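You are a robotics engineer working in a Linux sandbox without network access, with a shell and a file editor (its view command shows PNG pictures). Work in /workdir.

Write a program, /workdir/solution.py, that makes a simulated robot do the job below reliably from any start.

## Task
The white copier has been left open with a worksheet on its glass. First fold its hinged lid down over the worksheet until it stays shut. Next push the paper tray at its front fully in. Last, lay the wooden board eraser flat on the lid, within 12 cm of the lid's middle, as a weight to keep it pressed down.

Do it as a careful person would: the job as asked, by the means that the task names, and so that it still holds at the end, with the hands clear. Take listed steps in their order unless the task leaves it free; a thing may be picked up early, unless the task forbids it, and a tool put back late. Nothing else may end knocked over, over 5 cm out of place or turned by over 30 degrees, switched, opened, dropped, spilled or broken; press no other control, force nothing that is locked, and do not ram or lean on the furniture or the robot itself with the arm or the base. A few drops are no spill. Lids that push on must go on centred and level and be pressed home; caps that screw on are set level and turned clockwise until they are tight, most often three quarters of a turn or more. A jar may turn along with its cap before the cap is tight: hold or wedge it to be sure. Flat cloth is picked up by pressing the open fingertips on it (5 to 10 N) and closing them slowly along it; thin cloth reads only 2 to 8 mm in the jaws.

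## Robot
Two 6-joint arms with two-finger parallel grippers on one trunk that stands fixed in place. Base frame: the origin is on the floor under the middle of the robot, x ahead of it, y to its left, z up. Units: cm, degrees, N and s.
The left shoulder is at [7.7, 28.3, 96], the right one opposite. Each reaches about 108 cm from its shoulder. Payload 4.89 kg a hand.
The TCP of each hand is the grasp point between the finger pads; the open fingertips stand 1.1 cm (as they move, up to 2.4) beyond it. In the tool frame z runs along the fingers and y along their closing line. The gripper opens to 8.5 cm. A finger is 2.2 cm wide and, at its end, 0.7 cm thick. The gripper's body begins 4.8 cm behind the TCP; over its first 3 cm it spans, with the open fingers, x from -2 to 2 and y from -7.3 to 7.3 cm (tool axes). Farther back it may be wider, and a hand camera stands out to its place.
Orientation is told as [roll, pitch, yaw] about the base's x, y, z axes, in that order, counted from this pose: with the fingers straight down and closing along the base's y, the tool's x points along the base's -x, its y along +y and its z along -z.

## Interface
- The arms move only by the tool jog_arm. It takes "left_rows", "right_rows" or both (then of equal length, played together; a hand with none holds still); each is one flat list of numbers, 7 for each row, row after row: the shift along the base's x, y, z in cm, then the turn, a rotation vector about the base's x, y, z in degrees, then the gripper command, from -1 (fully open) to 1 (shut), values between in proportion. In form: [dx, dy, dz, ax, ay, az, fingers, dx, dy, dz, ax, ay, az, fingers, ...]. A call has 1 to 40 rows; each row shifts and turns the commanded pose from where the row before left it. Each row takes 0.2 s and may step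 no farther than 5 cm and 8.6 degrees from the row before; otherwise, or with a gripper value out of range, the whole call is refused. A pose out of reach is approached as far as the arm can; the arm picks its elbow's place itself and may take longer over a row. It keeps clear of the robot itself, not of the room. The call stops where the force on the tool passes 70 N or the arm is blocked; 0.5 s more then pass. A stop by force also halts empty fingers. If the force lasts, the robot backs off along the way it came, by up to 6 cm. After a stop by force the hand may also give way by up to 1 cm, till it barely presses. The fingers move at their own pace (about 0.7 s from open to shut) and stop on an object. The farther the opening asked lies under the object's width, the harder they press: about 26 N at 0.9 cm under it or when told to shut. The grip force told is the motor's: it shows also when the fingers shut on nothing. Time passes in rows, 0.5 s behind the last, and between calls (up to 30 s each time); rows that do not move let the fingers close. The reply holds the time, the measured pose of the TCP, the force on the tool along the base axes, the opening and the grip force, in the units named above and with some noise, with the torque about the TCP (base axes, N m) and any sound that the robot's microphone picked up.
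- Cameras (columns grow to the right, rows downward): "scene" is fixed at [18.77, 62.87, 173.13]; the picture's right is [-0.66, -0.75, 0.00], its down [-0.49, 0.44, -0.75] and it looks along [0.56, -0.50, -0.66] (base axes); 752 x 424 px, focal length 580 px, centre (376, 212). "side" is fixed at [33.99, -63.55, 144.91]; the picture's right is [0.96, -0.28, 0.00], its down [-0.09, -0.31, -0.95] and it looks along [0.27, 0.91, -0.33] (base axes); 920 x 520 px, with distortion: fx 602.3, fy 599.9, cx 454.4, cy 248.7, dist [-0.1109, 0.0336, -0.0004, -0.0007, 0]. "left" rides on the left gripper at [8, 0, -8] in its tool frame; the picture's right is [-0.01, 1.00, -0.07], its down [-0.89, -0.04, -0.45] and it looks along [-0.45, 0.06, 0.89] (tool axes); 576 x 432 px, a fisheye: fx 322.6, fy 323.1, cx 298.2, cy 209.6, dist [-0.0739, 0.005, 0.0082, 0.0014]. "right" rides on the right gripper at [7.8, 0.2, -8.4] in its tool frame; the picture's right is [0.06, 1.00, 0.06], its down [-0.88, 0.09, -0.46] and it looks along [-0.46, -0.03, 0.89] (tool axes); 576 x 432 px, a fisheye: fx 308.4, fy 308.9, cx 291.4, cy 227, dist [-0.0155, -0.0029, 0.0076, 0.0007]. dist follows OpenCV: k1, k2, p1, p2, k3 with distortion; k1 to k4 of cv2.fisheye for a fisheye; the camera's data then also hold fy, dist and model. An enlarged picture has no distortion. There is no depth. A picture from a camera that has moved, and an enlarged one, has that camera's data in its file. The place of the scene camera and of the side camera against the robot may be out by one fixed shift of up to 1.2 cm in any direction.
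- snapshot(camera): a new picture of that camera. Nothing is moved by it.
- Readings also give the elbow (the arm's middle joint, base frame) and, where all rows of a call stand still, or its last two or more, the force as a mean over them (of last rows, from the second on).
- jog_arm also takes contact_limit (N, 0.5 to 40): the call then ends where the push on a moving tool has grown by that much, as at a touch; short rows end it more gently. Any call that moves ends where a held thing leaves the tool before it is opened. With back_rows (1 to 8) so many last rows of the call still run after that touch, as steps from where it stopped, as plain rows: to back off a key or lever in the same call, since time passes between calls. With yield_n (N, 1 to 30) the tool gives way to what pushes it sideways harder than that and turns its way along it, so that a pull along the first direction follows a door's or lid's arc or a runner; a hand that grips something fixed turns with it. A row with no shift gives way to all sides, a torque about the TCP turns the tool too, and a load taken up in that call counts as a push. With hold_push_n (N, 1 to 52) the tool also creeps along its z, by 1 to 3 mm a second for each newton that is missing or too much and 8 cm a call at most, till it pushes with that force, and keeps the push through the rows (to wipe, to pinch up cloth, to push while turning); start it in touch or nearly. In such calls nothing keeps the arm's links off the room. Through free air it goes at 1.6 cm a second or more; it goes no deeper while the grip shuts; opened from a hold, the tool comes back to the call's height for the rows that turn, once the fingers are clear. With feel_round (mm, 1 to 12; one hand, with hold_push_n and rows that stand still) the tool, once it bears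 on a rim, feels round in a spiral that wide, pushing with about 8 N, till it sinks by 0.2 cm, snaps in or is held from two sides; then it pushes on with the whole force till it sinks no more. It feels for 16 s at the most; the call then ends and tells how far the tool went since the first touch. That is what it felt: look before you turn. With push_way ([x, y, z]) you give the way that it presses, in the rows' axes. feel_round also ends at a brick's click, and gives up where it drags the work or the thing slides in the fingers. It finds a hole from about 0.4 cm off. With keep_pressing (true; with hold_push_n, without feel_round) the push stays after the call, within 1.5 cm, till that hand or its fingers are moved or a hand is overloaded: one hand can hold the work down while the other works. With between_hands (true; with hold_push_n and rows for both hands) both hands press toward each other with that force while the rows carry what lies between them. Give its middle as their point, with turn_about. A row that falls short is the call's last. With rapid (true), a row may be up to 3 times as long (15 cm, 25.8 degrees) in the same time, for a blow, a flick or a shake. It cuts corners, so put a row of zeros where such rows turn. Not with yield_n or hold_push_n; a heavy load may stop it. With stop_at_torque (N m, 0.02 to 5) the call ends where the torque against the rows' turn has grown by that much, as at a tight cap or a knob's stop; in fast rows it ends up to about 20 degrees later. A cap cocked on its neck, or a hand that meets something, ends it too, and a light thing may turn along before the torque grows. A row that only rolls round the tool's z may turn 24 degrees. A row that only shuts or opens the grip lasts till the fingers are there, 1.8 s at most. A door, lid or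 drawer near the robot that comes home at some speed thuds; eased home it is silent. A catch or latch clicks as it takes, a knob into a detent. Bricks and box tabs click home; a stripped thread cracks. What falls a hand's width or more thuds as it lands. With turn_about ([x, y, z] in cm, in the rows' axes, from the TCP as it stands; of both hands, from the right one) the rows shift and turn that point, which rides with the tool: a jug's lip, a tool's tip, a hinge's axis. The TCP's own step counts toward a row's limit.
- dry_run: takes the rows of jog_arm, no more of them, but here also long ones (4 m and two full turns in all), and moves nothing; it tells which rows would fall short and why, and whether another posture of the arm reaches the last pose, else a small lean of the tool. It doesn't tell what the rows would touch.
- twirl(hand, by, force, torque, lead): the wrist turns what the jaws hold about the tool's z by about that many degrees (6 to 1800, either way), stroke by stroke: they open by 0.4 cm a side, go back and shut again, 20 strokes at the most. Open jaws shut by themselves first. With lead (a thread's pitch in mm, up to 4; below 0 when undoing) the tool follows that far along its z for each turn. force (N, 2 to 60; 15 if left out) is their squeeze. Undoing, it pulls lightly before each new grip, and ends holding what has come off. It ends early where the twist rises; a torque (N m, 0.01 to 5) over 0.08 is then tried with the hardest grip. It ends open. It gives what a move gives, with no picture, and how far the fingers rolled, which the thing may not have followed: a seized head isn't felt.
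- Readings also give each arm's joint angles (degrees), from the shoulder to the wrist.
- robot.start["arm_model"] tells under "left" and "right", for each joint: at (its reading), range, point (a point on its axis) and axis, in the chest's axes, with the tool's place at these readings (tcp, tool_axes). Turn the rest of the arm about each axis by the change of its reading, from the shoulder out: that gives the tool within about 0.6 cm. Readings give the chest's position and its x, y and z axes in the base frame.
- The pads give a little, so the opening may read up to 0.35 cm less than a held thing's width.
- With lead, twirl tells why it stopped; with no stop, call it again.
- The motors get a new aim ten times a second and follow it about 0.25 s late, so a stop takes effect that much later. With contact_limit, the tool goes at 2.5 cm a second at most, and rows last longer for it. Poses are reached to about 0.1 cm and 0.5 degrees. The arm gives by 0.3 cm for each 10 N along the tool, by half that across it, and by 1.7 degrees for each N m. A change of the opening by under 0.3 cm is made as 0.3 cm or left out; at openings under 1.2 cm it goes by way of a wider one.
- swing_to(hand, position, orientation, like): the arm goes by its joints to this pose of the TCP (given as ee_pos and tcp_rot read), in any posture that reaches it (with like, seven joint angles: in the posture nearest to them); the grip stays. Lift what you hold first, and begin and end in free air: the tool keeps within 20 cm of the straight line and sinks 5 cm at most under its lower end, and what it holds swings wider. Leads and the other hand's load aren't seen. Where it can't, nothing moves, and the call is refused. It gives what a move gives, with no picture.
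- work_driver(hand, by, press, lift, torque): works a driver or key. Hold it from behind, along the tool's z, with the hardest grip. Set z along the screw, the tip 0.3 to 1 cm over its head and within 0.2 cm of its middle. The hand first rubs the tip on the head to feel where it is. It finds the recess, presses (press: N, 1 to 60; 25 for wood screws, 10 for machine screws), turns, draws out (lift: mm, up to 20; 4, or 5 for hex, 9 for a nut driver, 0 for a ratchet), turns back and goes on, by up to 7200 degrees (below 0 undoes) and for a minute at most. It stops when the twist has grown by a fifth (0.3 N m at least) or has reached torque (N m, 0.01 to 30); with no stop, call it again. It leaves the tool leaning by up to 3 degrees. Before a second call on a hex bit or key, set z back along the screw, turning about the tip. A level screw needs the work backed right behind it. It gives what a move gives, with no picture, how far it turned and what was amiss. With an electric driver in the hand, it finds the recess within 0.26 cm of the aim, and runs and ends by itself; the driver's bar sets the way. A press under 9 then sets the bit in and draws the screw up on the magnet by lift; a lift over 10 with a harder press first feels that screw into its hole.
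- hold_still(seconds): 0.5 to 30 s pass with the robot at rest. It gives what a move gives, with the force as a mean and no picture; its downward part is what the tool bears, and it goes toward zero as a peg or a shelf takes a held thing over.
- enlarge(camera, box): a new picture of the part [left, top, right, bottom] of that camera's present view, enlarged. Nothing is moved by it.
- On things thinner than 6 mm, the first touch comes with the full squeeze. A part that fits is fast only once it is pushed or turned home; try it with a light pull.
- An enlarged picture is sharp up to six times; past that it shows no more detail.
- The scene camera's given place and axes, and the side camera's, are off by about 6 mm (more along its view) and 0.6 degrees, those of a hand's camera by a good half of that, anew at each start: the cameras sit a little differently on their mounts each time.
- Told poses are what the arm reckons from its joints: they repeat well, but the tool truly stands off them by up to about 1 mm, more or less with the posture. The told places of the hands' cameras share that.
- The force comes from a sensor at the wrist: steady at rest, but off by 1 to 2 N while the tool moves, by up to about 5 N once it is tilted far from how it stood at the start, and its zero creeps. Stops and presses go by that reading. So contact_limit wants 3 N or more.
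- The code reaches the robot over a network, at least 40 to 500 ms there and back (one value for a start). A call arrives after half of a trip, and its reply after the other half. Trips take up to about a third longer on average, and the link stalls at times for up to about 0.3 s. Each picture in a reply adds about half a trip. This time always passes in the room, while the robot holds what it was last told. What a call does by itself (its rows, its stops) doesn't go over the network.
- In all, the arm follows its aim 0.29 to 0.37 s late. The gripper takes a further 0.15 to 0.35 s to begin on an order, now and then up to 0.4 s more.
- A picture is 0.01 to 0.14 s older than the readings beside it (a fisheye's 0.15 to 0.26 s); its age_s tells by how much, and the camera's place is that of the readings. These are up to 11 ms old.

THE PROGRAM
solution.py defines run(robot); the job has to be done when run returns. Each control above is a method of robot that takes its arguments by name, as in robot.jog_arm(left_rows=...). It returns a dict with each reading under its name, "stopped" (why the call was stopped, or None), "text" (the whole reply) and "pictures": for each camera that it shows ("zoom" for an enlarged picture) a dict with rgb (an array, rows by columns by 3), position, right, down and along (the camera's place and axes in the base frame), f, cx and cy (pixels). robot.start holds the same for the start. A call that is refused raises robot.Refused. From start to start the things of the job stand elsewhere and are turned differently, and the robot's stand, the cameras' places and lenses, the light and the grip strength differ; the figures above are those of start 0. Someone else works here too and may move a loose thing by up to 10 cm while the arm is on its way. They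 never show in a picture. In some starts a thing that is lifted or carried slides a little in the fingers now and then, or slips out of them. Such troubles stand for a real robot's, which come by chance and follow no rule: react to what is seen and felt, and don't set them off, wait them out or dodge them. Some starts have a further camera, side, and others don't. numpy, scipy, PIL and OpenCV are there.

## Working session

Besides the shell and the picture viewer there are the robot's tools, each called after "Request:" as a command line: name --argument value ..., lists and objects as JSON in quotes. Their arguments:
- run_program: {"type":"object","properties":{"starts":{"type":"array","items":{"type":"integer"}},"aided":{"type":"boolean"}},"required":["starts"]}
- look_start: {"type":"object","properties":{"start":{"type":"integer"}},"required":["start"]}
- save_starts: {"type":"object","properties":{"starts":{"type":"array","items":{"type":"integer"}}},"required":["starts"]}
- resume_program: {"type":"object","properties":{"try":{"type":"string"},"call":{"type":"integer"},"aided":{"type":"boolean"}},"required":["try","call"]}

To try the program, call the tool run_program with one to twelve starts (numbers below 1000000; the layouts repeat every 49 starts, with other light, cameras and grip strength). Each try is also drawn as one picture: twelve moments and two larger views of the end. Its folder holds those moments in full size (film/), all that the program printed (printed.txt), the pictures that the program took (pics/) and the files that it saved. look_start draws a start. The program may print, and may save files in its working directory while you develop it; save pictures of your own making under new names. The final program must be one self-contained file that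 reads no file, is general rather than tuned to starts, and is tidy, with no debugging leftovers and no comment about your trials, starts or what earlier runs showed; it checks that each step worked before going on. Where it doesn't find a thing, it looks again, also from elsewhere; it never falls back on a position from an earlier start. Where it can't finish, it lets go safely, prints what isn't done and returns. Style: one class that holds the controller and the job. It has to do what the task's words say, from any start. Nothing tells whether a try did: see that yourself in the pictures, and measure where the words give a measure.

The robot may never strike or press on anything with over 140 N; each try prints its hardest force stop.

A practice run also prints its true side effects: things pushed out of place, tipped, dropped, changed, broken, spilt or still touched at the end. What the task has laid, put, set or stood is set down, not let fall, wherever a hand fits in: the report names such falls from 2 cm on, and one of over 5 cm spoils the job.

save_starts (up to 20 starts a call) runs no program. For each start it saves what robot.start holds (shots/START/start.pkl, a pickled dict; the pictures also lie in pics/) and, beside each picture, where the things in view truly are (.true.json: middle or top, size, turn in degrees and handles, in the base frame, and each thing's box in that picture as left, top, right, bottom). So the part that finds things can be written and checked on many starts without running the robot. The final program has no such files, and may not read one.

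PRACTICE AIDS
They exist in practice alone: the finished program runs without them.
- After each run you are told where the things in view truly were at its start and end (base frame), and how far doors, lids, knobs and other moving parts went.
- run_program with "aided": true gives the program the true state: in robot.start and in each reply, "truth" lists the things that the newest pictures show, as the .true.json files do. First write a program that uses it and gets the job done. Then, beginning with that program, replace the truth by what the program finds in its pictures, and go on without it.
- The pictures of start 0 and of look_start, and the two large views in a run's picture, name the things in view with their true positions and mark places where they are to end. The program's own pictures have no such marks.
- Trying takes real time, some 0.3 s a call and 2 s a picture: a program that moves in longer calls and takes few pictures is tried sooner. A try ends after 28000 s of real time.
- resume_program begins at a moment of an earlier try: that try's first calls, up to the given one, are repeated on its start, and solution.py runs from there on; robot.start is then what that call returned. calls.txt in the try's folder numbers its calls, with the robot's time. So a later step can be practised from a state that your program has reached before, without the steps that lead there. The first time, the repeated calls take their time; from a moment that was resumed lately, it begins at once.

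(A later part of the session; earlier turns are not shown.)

```bash
cd /workdir && cat parts/40_motion.py parts/45_view.py parts/50_copier_steps.py
```

```text
    # ---------------------------------------------------------------- planning and moving

    @staticmethod
    def other(hand):
        return "left" if hand == "right" else "right"

    @staticmethod
    def resample(path, spacing):
        """The path through joint space in even steps; the spacing may differ from leg to leg."""
        legs = np.linalg.norm(np.diff(path, axis=0) * CM_PER_DEGREE, axis=1)
        along = np.append(0, np.cumsum(legs / spacing + 1e-9))
        marks = np.linspace(0, along[-1], int(np.ceil(along[-1])) + 2)
        return np.stack([np.interp(marks, along, angles) for angles in np.transpose(path)], 1)

    def relax(self, hand, path, other, berth):
        """Bend a path, with its ends fixed, till it keeps the berth from all things where it can."""
        first = path * CM_PER_DEGREE
        tangent = first[2:] - first[:-2]
        tangent /= np.linalg.norm(tangent, axis=1, keepdims=True) + 1e-9
        probes = np.vstack([np.zeros(6), 0.02 * np.eye(6)])

        def across(vectors):
            return vectors - tangent * (vectors * tangent).sum(1, keepdims=True)

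        def crowding(joints):
            gaps = self.gaps(hand, joints, other=other)
            least = gaps.min(1)
            least -= 0.15 * np.log(np.exp((least[:, None] - gaps) / 0.15).sum(1))
            beyond = np.maximum(JOINTS_LOW - joints, 0) + np.maximum(joints - JOINTS_HIGH, 0)
            return (4 * np.maximum(2 - least, 0) ** 2 + 0.08 * np.maximum(berth - least, 0) ** 2
                    + (beyond ** 2).sum(1))

        def cost(values):
            shift = across(values.reshape(-1, 6))
            tried = (first[1:-1] + shift)[:, None] + probes
            crowd = crowding(tried.reshape(-1, 6) / CM_PER_DEGREE).reshape(-1, 7)
            steps = np.diff(np.pad(shift, ((1, 1), (0, 0))), axis=0)
            slope = (crowd[:, 1:] - crowd[:, :1]) / 0.02 - np.diff(steps, axis=0) + 0.01 * shift
            return crowd[:, 0].sum() + 0.5 * (steps ** 2).sum() + 0.005 * (shift ** 2).sum(), across(slope).ravel()

        found = minimize(cost, np.zeros(tangent.size), jac=True, method="L-BFGS-B", options={"maxfun": 50})
        return (first + np.pad(across(found.x.reshape(-1, 6)), ((1, 1), (0, 0)))) / CM_PER_DEGREE

    def gate(self, hand, joints):
        """For a hand down beside the copier, the postures that lead it up and out over the lid."""
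        place, turn = (value[0] for value in self.forward(hand, joints)[:2])
        if place[1] > LID[2] or place[0] < -36 or place[2] > 12:
            return []
        way, possible = self.inverse(hand, [(*place[:2], max(place[2], 4)), (place[0] - 3, -18, 10)], turn)
        return list(way[possible])

    def routes(self, hand, start, goal):
        """Lists of postures to pass on the way to the goal, the most direct first."""
        out, back = self.gate(hand, start), self.gate(hand, goal)[::-1]
        detours = ([start, *out][-1] + [*back, goal][0]) / 2 + self.random.normal((0, -25, 10, -15, 0, 0), 12, (7, 6))
        direct = [[], out + back] if out and back else [out + back]
        return direct + [[*out, detour, *back] for detour in np.clip(detours, JOINTS_LOW, JOINTS_HIGH)]

    def plan(self, hand, goal, routes=None, berth=8.0):
        """A clear path of joint angles from where the arm is to the goal."""
        start = self.joints(hand)
        other = self.bulk(self.other(hand), self.joints(self.other(hand)))
        enough = min(self.gaps(hand, [start, goal], other=other).min(), 1.8) - 0.3
        tried = []
        for route in routes or self.routes(hand, start, goal):
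            path = self.relax(hand, self.resample([start, *route, goal], 3.0), other, berth)
            tried.append((self.gaps(hand, self.resample(path, 0.7), other=other).min(), path))
            if tried[-1][0] >= enough:
                break
        room, path = max(tried, key=lambda option: option[0])
        if room < min(enough, 0.25):
            raise RuntimeError(f"the {hand} arm has no clear way")
        return path

    def rows(self, hand, places, turns):
        """The rows that take the hand from where it is through the poses."""
        place, turn = self.pose(hand)
        turns = np.concatenate([[turn], np.broadcast_to(turns, (len(places), 3, 3))])
        shifts = np.diff(np.vstack([place, places]), axis=0)
        spins = Rotation.from_matrix(turns[1:] @ turns[:-1].transpose(0, 2, 1)).as_rotvec(degrees=True)
        grip = np.full(len(places), 1 - 2 * self.asked[hand] / WIDE_OPEN)
        return {hand + "_rows": np.column_stack([shifts @ self.axes.T, spins @ self.axes.T, grip]).ravel().tolist()}

    def jog(self, hand, places, turns, check=False, **options):
        """Go through the poses, a row for each. Returns why the arm was stopped, or None."""
        turns = np.broadcast_to(turns, (len(places), 3, 3))
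        for part in np.array_split(np.arange(len(places)), -(-len(places) // 40)):
            rows = self.rows(hand, places[part], turns[part])
            if check and "fall short" in self.robot.dry_run(**rows)["text"]:
                return "the pose is out of reach"
            self.reading = self.robot.jog_arm(**rows, **options)
            self.opening[hand] = float(np.clip(self.reading[hand + "_opening"], 0, WIDE_OPEN))
            if self.reading["stopped"]:
                return self.reading["stopped"]
        return None

    def follow(self, hand, path, limit=None):
        """Follow a path of joint angles; the less room there is, the slower, and feeling for a touch."""
        fine = self.resample(path, 0.5)
        places, turns = self.forward(hand, fine)[:2]
        legs = np.linalg.norm(np.diff(fine, axis=0) * CM_PER_DEGREE, axis=1) + 1e-6
        spins = self.angle(turns[:-1], turns[1:])
        travel = np.max([np.linalg.norm(np.diff(places, axis=0), axis=1), spins / 2.1, legs / 1.6], 0)
        pace = np.clip(0.45 * self.gaps(hand, fine).min(1)[1:], 0.5, 3.2)
        joints = self.resample(fine, pace * legs / travel)[1:]
        tight = (np.convolve(self.gaps(hand, joints).min(1) < 2.5, np.ones(3))[1:-1] > 0) | bool(limit)
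        for part in np.split(np.arange(len(joints)), np.flatnonzero(np.diff(tight)) + 1):
            options = {"contact_limit": limit or 15} if tight[part[0]] else {}
            stopped = self.jog(hand, *self.forward(hand, joints[part])[:2], check=True, **options)
            if stopped:
                return stopped
        return None

    def go(self, hand, goal):
        """Take the arm to a posture through free air."""
        stopped = self.follow(hand, self.plan(hand, goal))
        if stopped or np.linalg.norm(self.pose(hand)[0] - self.forward(hand, goal)[0][0]) > 1.5:
            raise RuntimeError(f"the {hand} arm did not arrive ({stopped})")

    @staticmethod
    def between(start, end, count):
        """So many poses on the straight way from one pose to another, without the first."""
        share = np.arange(1, count + 1)[:, None] / count
        spin = Rotation.from_matrix(end[1] @ start[1].T).as_rotvec()
        return start[0] + share * (end[0] - start[0]), Rotation.from_rotvec(share * spin).as_matrix() @ start[1]

    def line(self, hand, place, turn=None, step=0.8, **options):
        """Move straight to a pose, by step cm a row. Returns why the arm was stopped, or None."""
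        start = self.pose(hand)
        turn = start[1] if turn is None else turn
        count = int(max(np.linalg.norm(place - start[0]), self.angle(start[1], turn) / 2.5) / step) + 1
        return self.jog(hand, *self.between(start, (place, turn), count), **options)

    def shift(self, hand, by, **options):
        return self.line(hand, self.pose(hand)[0] + by, **options)

    def set_jaws(self, hand, opening, rows=1):
        """Ask for an opening, reached evenly over so many rows, and wait for the fingers."""
        opening = min(opening, WIDE_OPEN)
        if abs(opening - self.asked[hand]) < 0.05:
            return
        ramp = np.append(np.linspace(self.opening[hand], opening, rows + 1)[1:], [opening] * 3)
        self.asked[hand] = opening
        flat = np.column_stack([np.zeros((len(ramp), 6)), 1 - 2 * ramp / WIDE_OPEN]).ravel().tolist()
        self.reading = self.robot.jog_arm(**{hand + "_rows": flat})
        self.opening[hand] = float(np.clip(self.reading[hand + "_opening"], 0, WIDE_OPEN))

    def make_way(self, hand, postures):
        """Park the other arm where it is well clear of these postures of the working one."""
        idle = self.other(hand)
        needed, now = self.bulk(hand, postures), self.joints(idle)
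        room_only = self.gaps(idle, now).shape[1]
        if self.gaps(idle, now, other=needed)[:, room_only:].min() > 7:
            return
        spots = np.array([(pan, lift, bend, lift + bend, 90, np.clip(now[5], -60, 60)) for pan, lift, bend
                          in self.grid(np.arange(-90, 51, 10), (-28, -15), (70, 90, 110))])
        both = self.bulk(hand, np.vstack([postures, self.joints(hand)]))
        merit = np.minimum(self.gaps(idle, spots, other=both).min(1), 14)
        merit -= 0.02 * np.linalg.norm((spots - now) * CM_PER_DEGREE, axis=1)
        self.go(idle, spots[merit.argmax()])

    def fingertip(self, turns, toward, opening=0.0):
        """From the TCP to the part of the fingertips that leads in a direction."""
        lead = np.clip(12 * (toward @ turns), -1, 1) * (HALF_FINGER, 0 if opening else 0.7, 0)
        return np.einsum("...ij,...j->...i", turns, lead + self.finger_reach(opening) * Z)

    def best_stroke(self, tips, turns, drawbacks, toward, least):
        """Of strokes (rows of fingertip places and tool axes) the roomiest: its hand and postures."""
        turns = np.broadcast_to(turns, (*tips.shape, 3)).reshape(-1, 3, 3)
        places = tips.reshape(-1, 3) - self.fingertip(turns, toward)
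        options = []
        for hand in HANDS:
            joints, possible = self.inverse(hand, places, turns)
            possible = possible.reshape(len(tips), -1).all(1)
            for path, drawback in zip(joints.reshape(len(tips), -1, 6)[possible], drawbacks[possible]):
                gaps = self.gaps(hand, path, 0.0)
                slack = np.minimum(path - JOINTS_LOW, JOINTS_HIGH - path).min()
                merit = 3 * min(gaps.min(), 1.1) + 0.3 * min(gaps[:, :ARM_BALLS].min(), 7) + 0.06 * min(slack, 12)
                if gaps.min() > least:
                    options.append((merit - drawback + 0.3 * (hand == "right"), hand, path))
        if not options:
            raise RuntimeError("neither arm reaches there")
        return max(options, key=lambda option: option[0])[1:]

    def begin_stroke(self, hand, path):
        self.make_way(hand, path)
        self.set_jaws(hand, 0.0)
        self.go(hand, path[0])

    def press_home(self, hand, way, home, limits, enough):
        """Press along a way, with rising force limits, till it gives no more or has gone far enough.

        Returns how far short of home the fingertips stand.
        """
        def short():
            place, turn = self.pose(hand)
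            return home - (place + self.fingertip(turn, way)) @ way

        self.shift(hand, (short() + 2.2) * way, step=0.12, contact_limit=limits[0])
        for limit in limits[1:]:
            before = short()
            if before < enough:
                break
            self.shift(hand, (max(before, 0) + 0.2 + limit / 25) * way, step=0.12, contact_limit=limit)
            if short() < 0.6 and before - short() < 0.15:
                break
        return short()

    # ---------------------------------------------------------------- going to look

    def viewpoints(self, hand, target, distance):
        """Postures from which the hand's camera sees the target past the fingers, and their merits."""
        lens, along = self.mount[hand]
        angles = self.grid(range(-150, 181, 30), range(-40, 41, 10), range(-40, 41, 10))
        turns = self.turn("zyx", angles) @ FINGERS_DOWN
        sights = turns @ self.turn("y", 8) @ along
        joints, possible = self.inverse(hand, target - distance * sights - turns @ lens, turns)
        possible &= ~self.hidden(target, target - distance * sights, [COPIER_BOX])
        joints, sights = joints[possible], sights[possible]
        if not len(joints):
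            return joints, np.zeros(0)
        travel = np.linalg.norm((joints - self.joints(hand)) * CM_PER_DEGREE, axis=1)
        room = self.gaps(hand, joints).min(1)
        return joints[room > 2], (np.minimum(room, 5) - travel / 60 - 8 * sights[:, 2])[room > 2]

    def survey(self, hand, target):
        """Look down on a place; the first time twice, with the hand turned about, to learn how its camera sits."""
        joints, merits = self.viewpoints(hand, target, 33)
        if not len(joints):
            return []
        chosen = [merits.argmax()]
        if hand not in self.surveyed:
            sides = self.forward(hand, joints)[1][:, :, 0]
            chosen.append((merits - 3 * sides @ sides[chosen[0]]).argmax())
        self.make_way(hand, joints[chosen])
        views = []
        for posture in joints[chosen]:
            self.go(hand, posture)
            views.append(self.look(hand))
        self.surveyed.add(hand)
        self.fit_copier(views)
        return views

    def find_copier(self):
        """Look ahead with both hands, and then to the sides, till the open copier is found."""
        views = [self.view(camera, picture) for camera, picture in self.robot.start["pictures"].items()]
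        for pitch, yaw in ((-20, 0), (-25, 30), (-25, -30), (-35, 0)):
            self.origin, self.axes = np.zeros(3), np.eye(3)
            for hand in HANDS:
                (place,), (turn,) = self.forward(hand, self.home[hand])[:2]
                tilted = self.turn("yz", (pitch, yaw)) @ turn
                place = place + (tilted - turn) @ Z * TOOL_LENGTH / 2
                if self.inverse(hand, place, tilted)[1][0]:
                    self.line(hand, place, tilted, step=2.0)
            views += self.look_round()
            self.views, self.camera_error = [], {camera: np.zeros(6) for camera in self.camera_error}
            self.spot_copier(views)
            if self.fit_copier(views, (12, 12, 8, 4, 3)) > 0.62:
                self.lid_angle = self.see_lid(views)
                for view in views:
                    view["lid_angle"] = self.lid_angle
                self.tray_out = self.see_tray(views)
                if self.tray_out is not None:
                    return
        raise RuntimeError("the copier is not to be seen")

    def find_eraser(self):
        """Look for the eraser beside the copier, on it and on its far side, with either hand."""
        for target in (STRIP_SIGHT, STRIP_SIGHT - 4 * X - 2 * Y, LID_MIDDLE + Z, LID_MIDDLE + 36 * Y):
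            for hand in sorted(HANDS, key=lambda h: (h not in self.surveyed, h != self.working)):
                views = self.survey(hand, target)
                if views:
                    self.see_eraser(views, from_afar=True)
                if self.eraser:
                    return
        raise RuntimeError("the eraser is not to be seen")

    # ---------------------------------------------------------------- the lid and the tray

    def lid_stroke(self):
        """The hand and the postures that lead the lid's free edge down along its arc."""
        angles = np.radians(np.linspace(min(self.lid_angle + 12, 86), 4, 16))
        arc = LID_PRESS_RADIUS * np.stack([-np.cos(angles), 0 * angles, np.sin(angles)], 1)
        slope, yaw, aside = self.grid(range(25, 76, 10), range(-45, 46, 15), (-8, 0, 8)).T
        tips = arc + (LID_MIDDLE[1] + aside)[:, None, None] * Y
        turns = self.turn("yz", np.column_stack([slope - 90, yaw]))[:, None] @ FINGERS_DOWN
        angle, self.lid_angle = self.lid_angle, 0.0
        try:
            return self.best_stroke(tips, turns, abs(slope - 55) / 30 + abs(yaw) / 25 + abs(aside) / 15, -Z, 0.6)
        finally:
            self.lid_angle = angle

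    def shut_lid(self):
        """Fold the lid down with the closed fingertips and press it home."""
        hand, path = self.lid_stroke()
        self.begin_stroke(hand, path)
        stopped = self.jog(hand, *self.forward(hand, self.resample(path, 1.5)[1:])[:2])
        short = np.inf if stopped else self.press_home(hand, -Z, -LID_MIDDLE[2], (12, 20, 30, 40), -np.inf)
        self.shift(hand, 3 * Z if stopped else 7 * Z - X)
        views = self.look_round()
        self.lid_angle = self.see_lid(views)
        if abs(short) > 1.4 or self.lid_angle > 5:
            raise RuntimeError("the lid did not stay shut")
        self.lid_angle, self.felt_height = 0.0, self.origin[2] + short
        self.fit_copier([dict(view, lid_angle=0.0) for view in views])

    def tray_stroke(self):
        """The hand and the postures that push the tray in; the fingers may begin steeper than they end."""
        ahead = np.append(np.linspace(self.tray_out + 3.5, 0.8, 6), 0)
        styles = self.grid(range(-150, 181, 30), (20, 35, 65, 95), (20, 35, 50, 65), range(-60, 61, 15), (-3, 0, 3))
        spin, first, last, yaw, aside = styles.T[..., None]
        slopes = last + (first - last) * ahead / ahead[0]
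        tips = TRAY_HANDLE + np.stack(np.broadcast_arrays(-ahead, aside, -np.maximum(slopes - 55, 0) / 33), -1)
        angles = np.stack(np.broadcast_arrays(spin, slopes - 90, yaw), -1)
        turns = (self.turn("zyz", angles.reshape(-1, 3)) @ FINGERS_DOWN).reshape(*tips.shape, 3)
        drawbacks = np.maximum(first, last) / 50 + abs(yaw) / 50 + abs(np.sin(np.radians(spin))) / 2 + abs(aside) / 10
        out, self.tray_out = self.tray_out, -3.0
        try:
            return self.best_stroke(tips, turns, drawbacks[:, 0], X, 0.1)
        finally:
            self.tray_out = out

    def push_tray(self):
        """Push the tray in by its handle till it stands against its stop."""
        hand, path = self.tray_stroke()
        self.begin_stroke(hand, path)
        self.follow(hand, path[:-1], limit=35)
        short = self.press_home(hand, X, TRAY_HANDLE[0], (7, 15, 24, 35), -0.1)
        self.shift(hand, -2 * X)
        self.jog(hand, *self.forward(hand, self.resample([self.joints(hand), path[3], path[2]], 1.5)[1:])[:2])
        views = self.look_round()
        if short < -1.0:
            short += self.refit_copier(views)
        else:
            self.fit_copier(views)
        seen = self.see_tray(views)
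        if seen is None:
            self.follow(hand, path[2::-1], limit=15)
            seen = self.see_tray(self.survey(hand, TRAY_HANDLE - 3 * X))
        self.tray_out = max(seen or 0.0, short)
        if short > 0.6 or self.tray_out > 1.4:
            raise RuntimeError("the tray did not go fully in")
        self.tray_out = 0.0
```

```bash
cd /workdir && cat parts/60_grasp.py parts/70_eraser_steps.py parts/80_job.py
```

```text
    # ---------------------------------------------------------------- choosing a grasp

    def footprint(self, eraser):
        """The eraser's foot point, its heading as a turn about z, its width and its height."""
        middle, axes = eraser
        width, height = ERASER[:0:-1] if self.on_side(axes) else ERASER[1:]
        heading = self.turn("z", np.degrees(np.arctan2(axes[1, 0], axes[0, 0])))
        return middle - height / 2 * Z, heading, width, height

    def grasp_poses(self, eraser, styles):
        """TCP poses and held widths for grasp styles: rows of flip, pitch, roll, shift along, across, up."""
        foot, heading, width, height = self.footprint(eraser)
        turns = heading @ self.turn("zyx", styles[:, :3]) @ FINGERS_DOWN
        roll = np.radians(styles[:, 2])
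        spans = width * np.cos(roll) + (height - 0.8) * abs(np.sin(roll))
        tips = styles[:, 3:] + 1.7 * self.on_side(eraser[1]) * Z
        tips[:, 2] += 0.65 - 0.8 * abs(roll) + HALF_FINGER * abs(turns[:, 2, 0]) + (spans / 2 + 0.7) * abs(np.sin(roll))
        tips[:, 1] += (height / 2 + 0.4 - tips[:, 2]) * np.tan(roll)
        return foot + tips @ heading.T - self.finger_reach(spans)[:, None] * turns[..., 2], turns, spans

    def rate_grasps(self, eraser, styles):
        """The best of these grasps with either hand: its merit, free space, hand, style and opening."""
        places, turns, spans = self.grasp_poses(eraser, styles)
        play = 3.2 if self.on_side(eraser[1]) else 1.7
        openings = np.minimum(np.round(2 * (spans + play + 2 * abs(styles[:, 4]))) / 2, WIDE_OPEN)
        flaw = (((styles[:, 1:] / (80, 24, 5.5, 2.2, 1.3)) ** 2).sum(1) + (styles[:, 2] / 26) ** 6
                + abs(styles[:, 2]) * (styles[:, 5] / 10 + abs(styles[:, 4]) / 60))
        options = []
        for hand, opening in itertools.product(HANDS, np.unique(openings)):
            rows = np.flatnonzero(openings == opening)
            room = self.room_at(hand, places[rows], turns[rows], opening)
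            above = places[rows] + self.way_out(turns[rows])
            room = np.minimum(room, self.room_at(hand, above, turns[rows], opening))
            room[~self.inverse(hand, above + 8.5 * Z, turns[rows])[1]] -= 1.0
            room[~self.reaches_lid(hand, places[rows] - eraser[0], turns[rows])] -= 3.0
            merit = 1.6 * np.minimum(room, 1) + 0.35 * np.clip(room - 1, 0, 1.2) - 0.5 - 0.6 * flaw[rows]
            best = merit.argmax()
            options.append((merit[best], room[best], hand, styles[rows[best]], opening))
        return max(options, key=lambda option: option[0])

    def reaches_lid(self, hand, offsets, turns):
        """Which of the grasps (the TCP from the eraser's middle, and its axes) can bring it over the lid."""
        goal = LID_MIDDLE - 7.5 * X + (ERASER[2] / 2 + CARRY_HEIGHT) * Z
        return np.any([self.inverse(hand, goal + offsets @ spin.T, spin @ turns)[1]
                       for spin in self.turn("z", [[-60], [0], [60]])], 0)

    def best_grasp(self, eraser):
        styles = self.grid((0, 180), range(-56, 57, 8), range(-24, 25, 3),
                           (-3.6, -1.8, 0, 1.8, 3.6), (-1, 0, 1), (0, 0.5))
        rough = self.rate_grasps(eraser, styles)[3]
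        return self.rate_grasps(eraser, rough + self.grid([0], range(-6, 7, 2), np.arange(-2, 2.1, 0.5),
                                                          (-0.5, 0, 0.5), [0], [0]))

    @staticmethod
    def way_out(turns):
        """The shift, upward in the plane of the pads, that takes the fingers off the eraser."""
        way = Z - turns[..., 1] * turns[..., 2:, 1]
        return CLEARANCE * way / np.linalg.norm(way, axis=-1, keepdims=True)

    # ---------------------------------------------------------------- choosing a drag or a push

    def worth(self, eraser, merit):
        """What a place on the shelf is worth that allows a grasp of this merit: less near the shelf's edges."""
        return min(merit, 1.2) - np.maximum(SHELF[0:4:2] - eraser[0][:2] + (5, 3), 0) @ (0.08, 0.2)

    def better_places(self, eraser, merit):
        """Shifts along the shelf after which the eraser is easier to grasp, with their worth, the best first."""
        middle, axes = eraser
        options = []
        for goal in self.grid((-23.5, -21, -17, -12), (-28.6, -29.8, -31, -32), middle[2:]):
            if goal[1] + abs(axes[1]) @ ERASER / 2 < BODY[2] - 1:
                worth = self.worth((goal, axes), self.best_grasp((goal, axes))[0])
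                options.append((worth - 0.01 * np.linalg.norm(goal - middle), goal - middle))
        return sorted((option for option in options if option[0] > merit + 0.1), key=lambda option: -option[0])

    @staticmethod
    def beside(spots):
        """Whether spots, given along and across the eraser, lie outside its top."""
        return (abs(spots) > ERASER[:2] / 2).any(-1)

    def slide_poses(self, eraser, styles, shift):
        """TCP poses with the shut fingertips on the shifted eraser's top, or below it if they are beside it.

        The styles are rows of spin, pitch, the wrist's y, and the fingertips' place along and across the eraser.
        """
        foot, heading, _, height = self.footprint(eraser)
        spots = foot + height * Z + shift + styles[:, 3:] @ heading.T[:2]
        lean = np.degrees(np.arcsin(np.clip((spots[:, 1] - styles[:, 2]) / (TOOL_LENGTH + 2), -1, 1)))
        turns = self.turn("zxy", np.column_stack(np.broadcast_arrays(styles[:, 0], lean, styles[:, 1]))) @ FINGERS_DOWN
        shafts = (self.finger_reach(0.0) - PUSH_DEPTH) * turns[..., 2]
        return spots - np.where(self.beside(styles[:, None, 3:]), shafts, self.fingertip(turns, -Z)), turns

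    def slide_room(self, hand, eraser, styles, shifts, room=np.inf):
        """Narrow down the room that each style leaves by its poses at these shifts."""
        room = np.full(len(styles), room, float)
        for shift in shifts:
            fit = room > LEAST_ROOM
            if fit.any():
                there = self.room_at(hand, *self.slide_poses(eraser, styles[fit], shift), 0.0)
                room[fit] = np.minimum(room[fit], there)
        return room

    def rate_slide(self, hand, eraser, styles, way, at_start):
        """How well each style serves for the fingertips' way, from 0 to 1, given the room at its start."""
        shifts = way[-1], way[len(way) // 2], way[-1] + SLIDE_HOVER * Z
        room = self.slide_room(hand, eraser, styles, shifts, at_start)
        return (0.4 + np.minimum(room, 1.2) / 2) * (room > LEAST_ROOM) * (1 if hand in self.surveyed else 0.8)

    def best_drag(self, eraser, merit):
        """The most useful drag by its top that a hand has room for, as hand, style and way, or None."""
        foot, heading, width, height = self.footprint(eraser)
        styles = self.grid(range(-150, 181, 30), range(-60, 21, 10), (-32, -30, *np.arange(-28.5, -18, 0.8)),
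                           (-4, -2, 0, 2, 4), (-1, 0, 1))
        spots = foot + styles[:, 3:] @ heading.T[:2]
        places, best = self.better_places(eraser, merit), (0.0, None)
        for hand in HANDS:
            at_start = self.slide_room(hand, eraser, styles, (0, SLIDE_HOVER * Z))
            for (worth, whole), part in itertools.product(places, (1, 0.4)):
                gain, shift = part * (worth - max(merit, min(worth, 0) - 0.5)), part * whole
                if gain < best[0]:
                    continue
                lead = SHELF_FRICTION * height * (shift @ heading)[:2] / np.linalg.norm(shift)
                borne = (np.minimum(spots, spots + shift)[:, :2] > np.add(SHELF[0:4:2], 1)).all(1)
                tipping = (abs(styles[:, 3:] + lead) - np.array([ERASER[0], width]) / 2).max(1)
                flaw = (styles[:, 1] / 150) ** 2 + (((styles[:, 3:] + lead / 3) / (12, 3)) ** 2).sum(1)
                flaw += 3 * np.maximum(tipping + 0.4, 0)
                way = np.linspace(0 * shift, shift, int(np.linalg.norm(shift) / SLIDE_STEP) + 2)
                scores = gain * np.exp(-1.2 * flaw) * self.rate_slide(hand, eraser, styles, way, at_start * borne)
                if scores.max() > best[0]:
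                    best = scores.max(), (hand, styles[scores.argmax()], way)
        return best[1]

    def pushes(self, eraser, finger, inward):
        """Ever longer pushes square to a face, from a point of the eraser's frame: the way and the pose after it."""
        (middle, axes), heading = eraser, self.footprint(eraser)[1]
        spin = self.turn("z", np.degrees(SLIDE_STEP * np.cross(finger, inward)[2] / FRICTION_RADIUS ** 2))
        way = [middle + heading @ (finger + gone * inward) for gone in np.linspace(0, PUSH_GAP, 3)]
        for step in range(1, 31):
            middle, axes, heading = middle + SLIDE_STEP * heading @ inward, spin @ axes, spin @ heading
            if ((middle[:2] < np.add(SHELF[0:4:2], (3.2, 2.2))) & (middle[:2] < eraser[0][:2])).any():
                return
            if (self.eraser_points((middle, axes))[:, :2] > (-2, BODY[2])).any():
                return
            way.append(middle + heading @ (finger + PUSH_GAP * inward))
            if step % 3 == 0:
                yield np.array(way) - way[0], (middle, axes)

    def best_push(self, eraser, merit):
        """The most useful push against a side or an end, as hand, style and way, or None.

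        Where no push leads to a grasp at once, it is a gain to get nearer to the shelf's open corner.
        """
        def prospect(pose, grasp_merit):
            worth = self.worth(pose, max(grasp_merit, 0.15 * grasp_merit - 0.7))
            return worth - abs(pose[0][:2] - OPEN_CORNER) @ (0.08, 0.12)

        size = np.array([ERASER[0], self.footprint(eraser)[2], 0])
        grasps = self.grid((0, 180), range(-54, 55, 12), range(-21, 22, 2), (-3.6, 0, 3.6), [0], [0])
        best = 0.03, None
        for out, offset in itertools.product((X, -X, Y, -Y), (-0.75, -0.35, 0, 0.35, 0.75)):
            finger = (out + offset * np.cross(Z, out)) * size / 2 + (SHAFT_RADIUS + PUSH_GAP) * out
            styles = self.grid(range(-165, 181, 15), range(-40, 11, 10), np.arange(-30, -18, 0.5), *finger[:2, None])
            at_start = {hand: self.slide_room(hand, eraser, styles, (0, SLIDE_HOVER * Z)) for hand in HANDS}
            hands = [hand for hand in HANDS if at_start[hand].max() > LEAST_ROOM]
            for way, pushed in self.pushes(eraser, finger, -out) if hands else []:
                gain = prospect(pushed, self.rate_grasps(pushed, grasps)[0]) - prospect(eraser, merit)
                for hand in hands if gain > best[0] else []:
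                    scores = gain * self.rate_slide(hand, eraser, styles, way, at_start[hand]) ** 0.5
                    scores *= 1 - (styles[:, 1] / 120) ** 2
                    if scores.max() > best[0]:
                        best = scores.max(), (hand, styles[scores.argmax()], way)
        return best[1]
    # ---------------------------------------------------------------- moving the eraser

    @staticmethod
    def apart(one, two):
        """How far the ends of the eraser's wood lie apart between two of its poses."""
        return (np.linalg.norm(one[0] - two[0] + (one[1] - two[1]) @ WOOD_MIDDLE)
                + ERASER[0] / 2 * np.linalg.norm(np.cross(one[1][:, 0], two[1][:, 0])))

    def hover(self, hand, place, turn, opening):
        """Go over the eraser and look at it again; tells whether it still lies as it was seen."""
        expected, self.working = self.eraser, hand
        if hand not in self.surveyed:
            self.survey(hand, STRIP_SIGHT)
        joints = self.inverse(hand, place, turn)[0]
        self.make_way(hand, np.vstack([joints, *self.gate(hand, joints[0])]))
        if self.gaps(hand, self.joints(hand), opening).min() < 1.0:
            self.leave_strip(hand)
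        self.set_jaws(hand, opening)
        self.go(hand, joints[0])
        self.see_eraser([self.look(hand)], trusted=True)
        return self.eraser is not None and self.apart(self.eraser, expected) < 0.7

    def leave_strip(self, hand):
        way = self.gate(hand, self.joints(hand))
        if way:
            self.go(hand, way[-1])

    def slide(self, hand, style, way):
        """Slide the eraser along the shelf with the shut fingertips, from beside it or pressed on its top.

        Till it has been seen to follow a drag, the fingertips go no farther than they could slip on its top.
        """
        pushing = self.beside(style[3:])
        if not pushing and not self.drag_proven:
            way = way[:max(7, np.sum(~self.beside(style[3:] + way @ self.footprint(self.eraser)[1][:, :2])) - 2)]
        places, turns = self.slide_poses(self.eraser, style[None], way)
        if not self.hover(hand, places[0] + SLIDE_HOVER * Z, turns[0], 0.0):
            return
        began = self.eraser[0]
        touched = self.line(hand, places[0] if pushing else places[0] - Z, turns[0], step=0.2, contact_limit=4)
        higher = (self.pose(hand)[0] - places[0]) * Z
        dragging = touched and not pushing and higher[2] < 0.7
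        if dragging:
            rows = np.maximum(np.arange(-7, len(way)), 0)
            self.jog(hand, places[rows] + higher, turns[rows], hold_push_n=DRAG_PRESS, push_way=[0, 0, -1])
        elif pushing and not touched:
            rows = [*range(len(way)), -2]
            self.jog(hand, places[rows], turns[rows], contact_limit=8)
        self.line(hand, np.append(self.pose(hand)[0][:2], places[-1, 2] + SLIDE_HOVER), contact_limit=15)
        self.see_eraser([self.look(hand)])
        if self.eraser is None:
            self.find_eraser()
        if dragging:
            self.drag_proven = (self.eraser[0] - began - 0.6 * way[-1]) @ way[-1] > 0
            self.slips = 0 if self.drag_proven else self.slips + 1

    def holds(self, hand):
        return self.asked[hand] == 0 and self.opening[hand] > ERASER[2] - 0.8

    def pick(self, hand, style, opening):
        """Take the eraser by its long sides."""
        (place,), (turn,), _ = self.grasp_poses(self.eraser, style[None])
        if not self.hover(hand, place + self.way_out(turn), turn, opening):
            return
        (place,), (turn,), (span,) = self.grasp_poses(self.eraser, style[None])
        above = place + self.way_out(turn)
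        self.line(hand, above, turn, contact_limit=7)
        self.line(hand, place, turn, step=0.4, contact_limit=7)
        if np.linalg.norm(self.pose(hand)[0] - place) < 0.7:
            self.set_jaws(hand, span - 1.0, rows=6)
            self.set_jaws(hand, 0.0)
            if self.holds(hand) and self.opening[hand] < span + 0.9:
                self.held[hand] = (self.eraser[0] - self.pose(hand)[0]) @ turn * (1, 0, 1), turn.T @ self.eraser[1]
                self.note_eraser(None)
                return
            self.set_jaws(hand, opening)
        self.line(hand, above, turn, step=0.5, contact_limit=15)
        self.see_eraser([self.look(hand)])

    def way_up(self, hand):
        """Postures that raise the held eraser past the lid's edge, as far in over the shelf as there is room for."""
        (place, level), path = self.pose(hand), [self.joints(hand)]
        turn, corners = level, self.eraser_points(self.held[hand])
        steps = self.grid((-0.5, 0, 0.6, 1.5), (-0.4, 0, 0.4), (-6, 0, 6), (-4, 0, 4), (-2, 0, 2))
        for bottom in np.arange(place[2] + (corners @ turn[2]).min(), 1.5, 0.6)[1:]:
            turns = self.turn("zyx", steps[:, 2:]) @ turn
            places = np.column_stack([place[:2] + steps[:, :2], bottom - (turns[:, 2] @ corners.T).min(1)])
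            inside = (places + np.minimum(turns[..., 2], turns @ self.held[hand][0]))[:, :2] - SHELF[0:4:2]
            room = self.room_at(hand, places, turns)
            cost = (8 * np.maximum(1.6 - room, 0) ** 2 + (np.maximum(6 - inside, 0) ** 2).sum(1) / 5
                    + (self.angle(turns, level) / 30) ** 2 + (places[:, 2] - place[2]) / 4)
            if room[cost.argmin()] < min(LEAST_ROOM, self.gaps(hand, path[0]).min()):
                break
            place, turn = places[cost.argmin()], turns[cost.argmin()]
            path.extend(self.inverse(hand, place, turn)[0])

    def lay_pose(self, hand):
        """The TCP's pose that has the held eraser near the lid's middle: level, or tipped toward its felt."""
        middle, axes = self.held[hand]
        turn, up = self.pose(hand)[1], axes[:, 2]
        if self.opening[hand] < NARROW_GRIP:
            up = up * np.tan(np.radians(TIPPED)) - axes[:, 1] * np.sign(axes[2, 1])
        level = Rotation.align_vectors([Z], [turn @ up])[0].as_matrix() @ turn
        height = abs(level @ axes)[2] @ ERASER
        choices = self.grid(range(0, -9, -2), (-6, -3, 0, 3, 6), range(-180, 180, 10))
        turns = self.turn("z", choices[:, 2:]) @ level
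        places = LID_MIDDLE + choices * (1, 1, 0) + height / 2 * Z - turns @ middle
        above = places + CARRY_HEIGHT * Z
        room = np.minimum(self.room_at(hand, above, turns) - CARRY_HEIGHT, self.room_at(hand, places, turns))
        bend = self.inverse(hand, above, turns)[0][:, 2]
        merit = (3 * np.minimum(room, 0) - np.hypot(*choices[:, :2].T) / 8 - abs(choices[:, 2]) / 90
                 + np.minimum(bend, 30) / 30 - np.linalg.norm(places - self.pose(hand)[0], axis=1) / 20)
        if room[merit.argmax()] < -1.5:
            raise RuntimeError("the lid's middle is out of reach")
        return places[merit.argmax()], turns[merit.argmax()]

    def carry(self, hand, height):
        """Take the held eraser, so high over the lid, to above where it is to lie. Tells whether it was stopped."""
        way_up = self.way_up(hand)
        if len(way_up) > 1 and self.follow(hand, way_up, limit=12):
            return True
        (place, turn), (end, end_turn) = self.pose(hand), self.lay_pose(hand)
        end = end + height * Z
        corner = np.array([*place[:2], max(end[2], place[2])]), turn
        places, turns = map(np.concatenate, zip(self.between((place, turn), corner, 2),
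                                                self.between(corner, (end, end_turn), 5)))
        joints, possible = self.inverse(hand, places, turns)
        self.make_way(hand, joints[possible])
        route = joints[:-1][possible[:-1]]
        routes = [route, *(route + self.random.normal(0, 2, (5, 1, 6)))]
        return bool(self.follow(hand, self.plan(hand, joints[-1], routes, berth=3.0), limit=12))

    def lower(self, hand, place, turn):
        """Lower the held eraser to a pose till it bears. Returns how far above that pose the hand then stands."""
        self.line(hand, place + 2.5 * Z, turn, contact_limit=8)
        for limit in (7, 15):
            if self.holds(hand) and self.pose(hand)[0][2] > place[2] + 0.4:
                self.line(hand, place - 1.2 * Z, turn, step=0.15, contact_limit=limit)
        return self.pose(hand)[0][2] - place[2]

    def lay(self, hand):
        """Carry the eraser over the lid, set it down there and let go. Tells whether it got there in the hand.

        An early touch is believed only once it has come again.
        """
        height, slack = CARRY_HEIGHT, 1.2
        for _ in range(7):
            if not self.holds(hand):
                break
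            self.see_held(hand)
            place, turn = self.lay_pose(hand)
            if np.linalg.norm((self.pose(hand)[0] - place)[:2]) > 6 or self.angle(self.pose(hand)[1], turn) > 25:
                height += 2.5 * self.carry(hand, height)
            elif self.lower(hand, place, turn) < slack:
                break
            else:
                slack *= 2.2
        else:
            raise RuntimeError("the eraser could not be brought down on the lid")
        arrived = self.holds(hand)
        self.let_go(hand)
        if arrived:
            self.see_eraser([self.look(hand)])
        return arrived

    def let_go(self, hand):
        """Open the fingers, if they still hold the eraser, and lift them off it."""
        (place, turn), (middle, axes) = self.pose(hand), self.held.pop(hand)
        if self.holds(hand):
            self.set_jaws(hand, self.opening[hand] + (0.8 if self.opening[hand] < NARROW_GRIP else 2.0), rows=6)
            self.shift(hand, self.way_out(turn), contact_limit=15)
            self.note_eraser((place + turn @ middle, turn @ axes))
            self.eraser = None

    def eraser_is_laid(self):
        middle, axes = self.eraser
        return (not self.on_side(axes) and abs(middle[2] - ERASER[2] / 2) < 0.7
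                and np.linalg.norm((middle - LID_MIDDLE)[:2]) < 11.0)

    def lay_eraser(self):
        """Bring the eraser onto the lid; where no hand fits round it, first slide it to a better place."""
        slides, set_down = 0, False
        for _ in range(12):
            if self.held:
                set_down = self.lay(self.working)
            if self.eraser is None:
                self.find_eraser()
            if set_down and self.eraser_is_laid():
                return
            (merit, room, *grasp), slide = self.best_grasp(self.eraser), None
            if self.eraser[0][2] < 0 and (merit < 0.55 - 0.2 * slides or room < 0.85 - 0.1 * slides):
                first, second = (self.best_push, self.best_drag) if self.slips else (self.best_drag, self.best_push)
                slide = first(self.eraser, merit)
                if not slide and room < LEAST_ROOM and self.slips < 4:
                    slide = second(self.eraser, merit)
            if slide:
                slides += 1
                self.slide(*slide)
            elif room > 0:
                self.pick(*grasp)
            else:
                self.eraser = None
                raise RuntimeError("no hand fits in beside the eraser")
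        raise RuntimeError("the eraser did not come to lie on the lid")
    # ---------------------------------------------------------------- the job

    def withdraw(self):
        """Set down what is still held, and take both hands back to where they began."""
        for hand in list(self.held):
            if self.holds(hand):
                self.shift(hand, (SHELF_Z - self.pose(hand)[0][2]) * Z, step=0.3, contact_limit=6)
            self.let_go(hand)
        for hand in sorted(HANDS, key=lambda h: h != self.working):
            if self.box_distance(self.pose(hand)[0][None], [COPIER_BOX, OUTPUT_SHELF])[0] < 22:
                self.make_way(hand, self.home[hand][None])
                self.go(hand, self.home[hand])

    def attempt(self, step, tries):
        """Do a step, again if it goes wrong. Returns what was amiss the last time, or None."""
        trouble = None
        for _ in range(tries):
            try:
                return step()
            except (RuntimeError, ValueError, self.robot.Refused) as error:
                trouble = str(error)
        return trouble

    def work(self):
        trouble = self.attempt(self.find_copier, 1)
        if trouble:
            print(f"Nothing is done: {trouble}.")
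            return
        steps = {"shut the lid": self.shut_lid, "push the tray in": self.push_tray,
                 "lay the eraser on the lid": self.lay_eraser}
        for index, step in enumerate(steps.values()):
            trouble = self.attempt(step, 3)
            if trouble:
                print(f"Not done: {', '.join(list(steps)[index:])} ({trouble}).")
                break
        trouble = self.attempt(self.withdraw, 3)
        if trouble:
            print(f"Not done: take the hands clear ({trouble}).")


def run(robot):
    CopierJob(robot).work()
```

```bash
cd /workdir && cat dev.py && cat p8.py && cat dev_tail.py && cat edit.py && ls runs | tail -30
```

```text
from lib import *
import glob,time
def source(): return ''.join(open(f).read() for f in sorted(glob.glob('/workdir/parts/*.py')))
exec(source(),globals())
class Fake:
    class Refused(Exception): pass
    def __init__(s,st): s.start=st
def job(s):
    j=CopierJob(Fake(start(s)));o,y=frame(s);j.origin=o;j.axes=Rz(y)
    e=truth(s)['board eraser']
    return j,((np.array(e['centre'])-o)@j.axes,Rz(np.radians(e['yaw'])-y))
names=['up']*5+['elb']+['fore']*8+['bump','cap']+['w1']*3+['w2']*2+['w3a','w3b','w3c','w3d']+[n for n in ['tip','pad','pad2','spr','palm','base']+['cpl']*5 for _ in range(4)]+['cam','brk']+['blk']*4
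def worst(g,n=4):
    b={}
    for k,v in zip(names,g): b[k]=min(v,b.get(k,99))
    return ' '.join('%s %.2f'%kv for kv in sorted(b.items(),key=lambda kv:kv[1])[:n])
RUNS=[r for r in sorted(glob.glob('runs/016_*'))]+['runs/015_start%d'%s for s in (22,14,8)]
def logged(j,run):
    """views of a logged run: (kind, view, eraser truth, reading)"""
    out=[];felt=None
    for l in pickle.load(open(run+'/log.pkl','rb'))[2]:
        if l[0]=='felt': felt=l[1];continue
        j.reading=l[4];j.lid_angle=0.;j.opening={h:float(np.clip(l[4][h+'_opening'],0,8.5)) for h in HANDS}
        out.append((l[0],j.view(l[1],l[2]),l[3],l[4]))
    return out,felt
def replay(run):
    st,log=pickle.load(open(f'runs/{run}/log.pkl','rb'));j=CopierJob(Fake(st))
    def at(i,later=None):
        c,p,state,T=log[i];j.__dict__.update({k:(dict(v) if isinstance(v,dict) else v) for k,v in state.items()});v=j.view(c,p)
        if later is not None: j.__dict__.update({k:log[later][2][k] for k in('origin','axes','camera_error')})
        e=T.get('board eraser')
        return v,e and ((np.array(e['centre'])-j.origin)@j.axes,j.axes.T@j.turn('z',e['yaw']))
    return j,at,log
def overlay(j,v,poses,scale=2,image=None):
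    im=cv2.resize(v['rgb'] if image is None else image,None,fx=scale,fy=scale,interpolation=cv2.INTER_CUBIC).copy()
    for (m,a),col in zip(poses,[(0,255,0),(255,0,255),(0,255,255)]):
        rim,out=j.outline(WOOD,EDGE_RADIUS,(j.eye(v)[0]-m)@a,.5)
        for p in (j.project(v,m+rim@a.T)+.5)*scale: cv2.circle(im,p.astype(int).tolist(),1,col,-1)
    return im
from dev import *
import re
from multiprocessing import Pool
np.set_printoptions(precision=1,suppress=True,linewidth=200)
def one(run):
    j,at,log=replay(run);L=open(f'runs/{run}/printed.txt').read().split('\n');vs=[];out=[];sv=0
    for l in L:
        if l.startswith('   view'): vs.append(int(l.split()[1]))
        if l.startswith(('TRAY','HELD','LID')): vs=[]
        if l.startswith(("SURVEY","PICK","DRAG","LAY")): sv=l[0]=="S"
        if l.startswith('ERASER'):
            t=time.process_time();V=[at(i,min(vs[-1]+1,len(log)-1)) for i in vs];T=V[-1][1];tilt=log[vs[-1]][3].get('board eraser',{}).get('tilt')
            if T:
                j.eraser=None;j.see_eraser([v[0] for v in V],(0,90) if sv else (0,));e=j.eraser
                out.append((run,vs,tilt,e and bool(j.on_side(e[1])),e and round(float(j.apart(e,T)),2),'None' in l,e and e[1][:2,2].round(1),round(time.process_time()-t,1)))
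            vs=[]
    return out
if __name__=='__main__':
    runs=[r[5:] for g in sys.argv[1:] for r in sorted(glob.glob(f'runs/{g}_*'))]
    with Pool(2) as p: R=sum(p.map(one,runs),[])
    print(len(R),'none',sum(r[3] is None for r in R),'was none',sum(r[5] for r in R),'cpu',max(r[-1] for r in R))
    for r in R:
        if r[2]>20 or r[3] or (r[4] or 0)>.8: print(*r)


import pickle,time,traceback
np.set_printoptions(precision=2,suppress=True,linewidth=200)
class Spy:
    def __init__(s,r): s.r=r;s.start=r.start;s.Refused=r.Refused;s.job=None;s.truth={}
    def note(s,r):
        t=r.get('truth')
        if t: s.truth.update({x['name']:x for x in (t['things'] if isinstance(t,dict) else t)})
    def __getattr__(s,n):
        def f(**k):
            try: out=getattr(s.r,n)(**k)
            except s.Refused as e: print('  REFUSED',n,e);raise
            j=s.job;s.note(out)
            if n=='jog_arm':
                h=[a for a in k if a.endswith('rows')][0][:-5];old=j.reading;j.reading=out
                extra=[l[:70] for l in out['text'].split('\n') if not l.startswith(('left','right','chest','t:'))]
                print('  %.1f'%out['t'],h[0],len(k[h+'_rows'])//7,j.pose(h)[0],'F',j.force(h).round(1),'op',out[h+'_opening'],'gap %.2f'%j.gaps(h,j.joints(h)).min(),k.get('contact_limit',''),*extra);j.reading=old
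            if n=='dry_run' and 'short' in out['text']: print('  DRY',out['text'][:300])
            return out
        return f
class Dev(CopierJob):
    def force(s,h): return np.array(s.reading[h+'_ft_force'])@s.axes
    def state(s):
        return dict(origin=s.origin,axes=s.axes,camera_error={k:v.copy() for k,v in s.camera_error.items()},lid_angle=s.lid_angle,tray_out=s.tray_out,eraser=s.eraser,held=dict(s.held),opening=dict(s.opening),asked=dict(s.asked),felt_height=s.felt_height,white=dict(s.white),reading=dict(s.reading,pictures=0))
    def view(s,c,p):
        s.log.append((c,p,s.state(),dict(s.robot.truth)));print('   view',len(s.log)-1,c);return super().view(c,p)
    def show(s,e): return 'None' if e is None else '%s %.0f tilt %.0f'%(e[0],(np.degrees(np.arctan2(e[1][1,0],e[1][0,0]))+90)%180-90,np.degrees(np.arccos(min(1,abs(e[1][2,2])))))
    def true_eraser(s):
        e=s.robot.truth.get('board eraser')
        return '' if e is None else ' TRUE '+s.show(((np.array(e['centre'])-s.origin)@s.axes,s.axes.T@s.turn('z',e['yaw'])))+' %s'%e['tilt']
    def fit_copier(s,*a,**k):
        t=time.process_time();r=super().fit_copier(*a,**k);T=s.robot.truth
        print('COPIER share %.2f'%r,s.origin,'%.2f'%np.degrees(np.arctan2(s.axes[1,0],s.axes[0,0])),('err',(s.origin-T['copier lid']['pivot'])@s.axes) if 'copier lid' in T else '','%.1fs'%(time.process_time()-t));return r
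    def see_lid(s,v): r=super().see_lid(v);print('LID',r,s.robot.truth.get('copier lid',{}).get('now'));return r
    def see_tray(s,v): r=super().see_tray(v);print('TRAY',r and round(r,1),s.robot.truth.get('copier paper tray',{}).get('now'));return r
    def begin_stroke(s,h,path): print('STROKE',h,Rotation.from_matrix(s.forward(h,path[[0,-1]])[1]@FINGERS_DOWN).as_euler('zyz',degrees=True).round().tolist());super().begin_stroke(h,path)
    def press_home(s,*a): r=super().press_home(*a);print('SHORT %.2f'%r);return r
    def see_eraser(s,*a,**k): super().see_eraser(*a,**k);print('ERASER',s.show(s.eraser),s.true_eraser())
    def see_held(s,h):
        b=s.held[h];super().see_held(h);p,R=s.pose(h);print('HELD',b[0],s.held[h][0],s.show((p+R@s.held[h][0],R@s.held[h][1])),s.true_eraser())
    def survey(s,h,t): print('SURVEY',h,t);return super().survey(h,t)
    def best_grasp(s,e): t=time.process_time();g=super().best_grasp(e);s.quiet or print('GRASP merit %.2f room %.2f'%g[:2],*g[2:],'%.1fs'%(time.process_time()-t));return g
    def slide(s,*a): print('DRAG',*a[:2],a[2][-1]);return super().slide(*a)
    def better_places(s,*a): s.quiet=1;r=super().better_places(*a);s.quiet=0;return r
    quiet=0
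    def pick(s,*a): print('PICK');return super().pick(*a)
    def lay(s,*a): print('LAY');return super().lay(*a)
    def withdraw(s,*a): print('WITHDRAW');return super().withdraw(*a)
    def plan(s,h,*a,**k):
        t=time.process_time();p=super().plan(h,*a,**k);print('  plan',len(p),'%.1fs'%(time.process_time()-t),'room %.2f'%s.gaps(h,s.resample(p,.7)).min());return p
    def attempt(s,step,tries):
        def f():
            try: return step()
            except Exception as e: print('TROUBLE',repr(e));raise
        return super().attempt(f,tries)
def run(robot):
    spy=Spy(robot);spy.note(robot.start);j=Dev(spy);spy.job=j;j.log=[]
    try: j.work()
    except Exception: print('CRASH',traceback.format_exc()[-1200:])
    print('END t',j.reading['t']);print(' '*3000)
    pickle.dump((robot.start,j.log),open('log.pkl','wb'))
def sub(f,a,b):
    f='/workdir/parts/'+[x for x in __import__('os').listdir('/workdir/parts') if x.startswith(f)][0]
    s=open(f).read();assert s.count(a)==1,(f,a,s.count(a));open(f,'w').write(s.replace(a,b))
def method(f,name,new):
    f='/workdir/parts/'+[x for x in __import__('os').listdir('/workdir/parts') if x.startswith(f)][0]
    import re
    s=open(f).read();a=s.index('    def %s('%name);m=re.search(r'\n\n(    (def |@|# ---)|\ndef )',s[a:]);b=a+m.start()+1 if m else len(s)
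    open(f,'w').write(s[:a]+new.strip('\n')+'\n'+s[b:])
034_start77
034_start78
034_start79
034_start80
034_start81
034_start82
034_start83
034_start84
035_start10
035_start12
035_start22
035_start23
035_start24
035_start32
035_start5
035_start9
036_start103
036_start107
036_start108
036_start110
036_start118
036_start120
036_start122
036_start128
036_start130
036_start72
036_start79
036_start81
037_start118
038_start118
```

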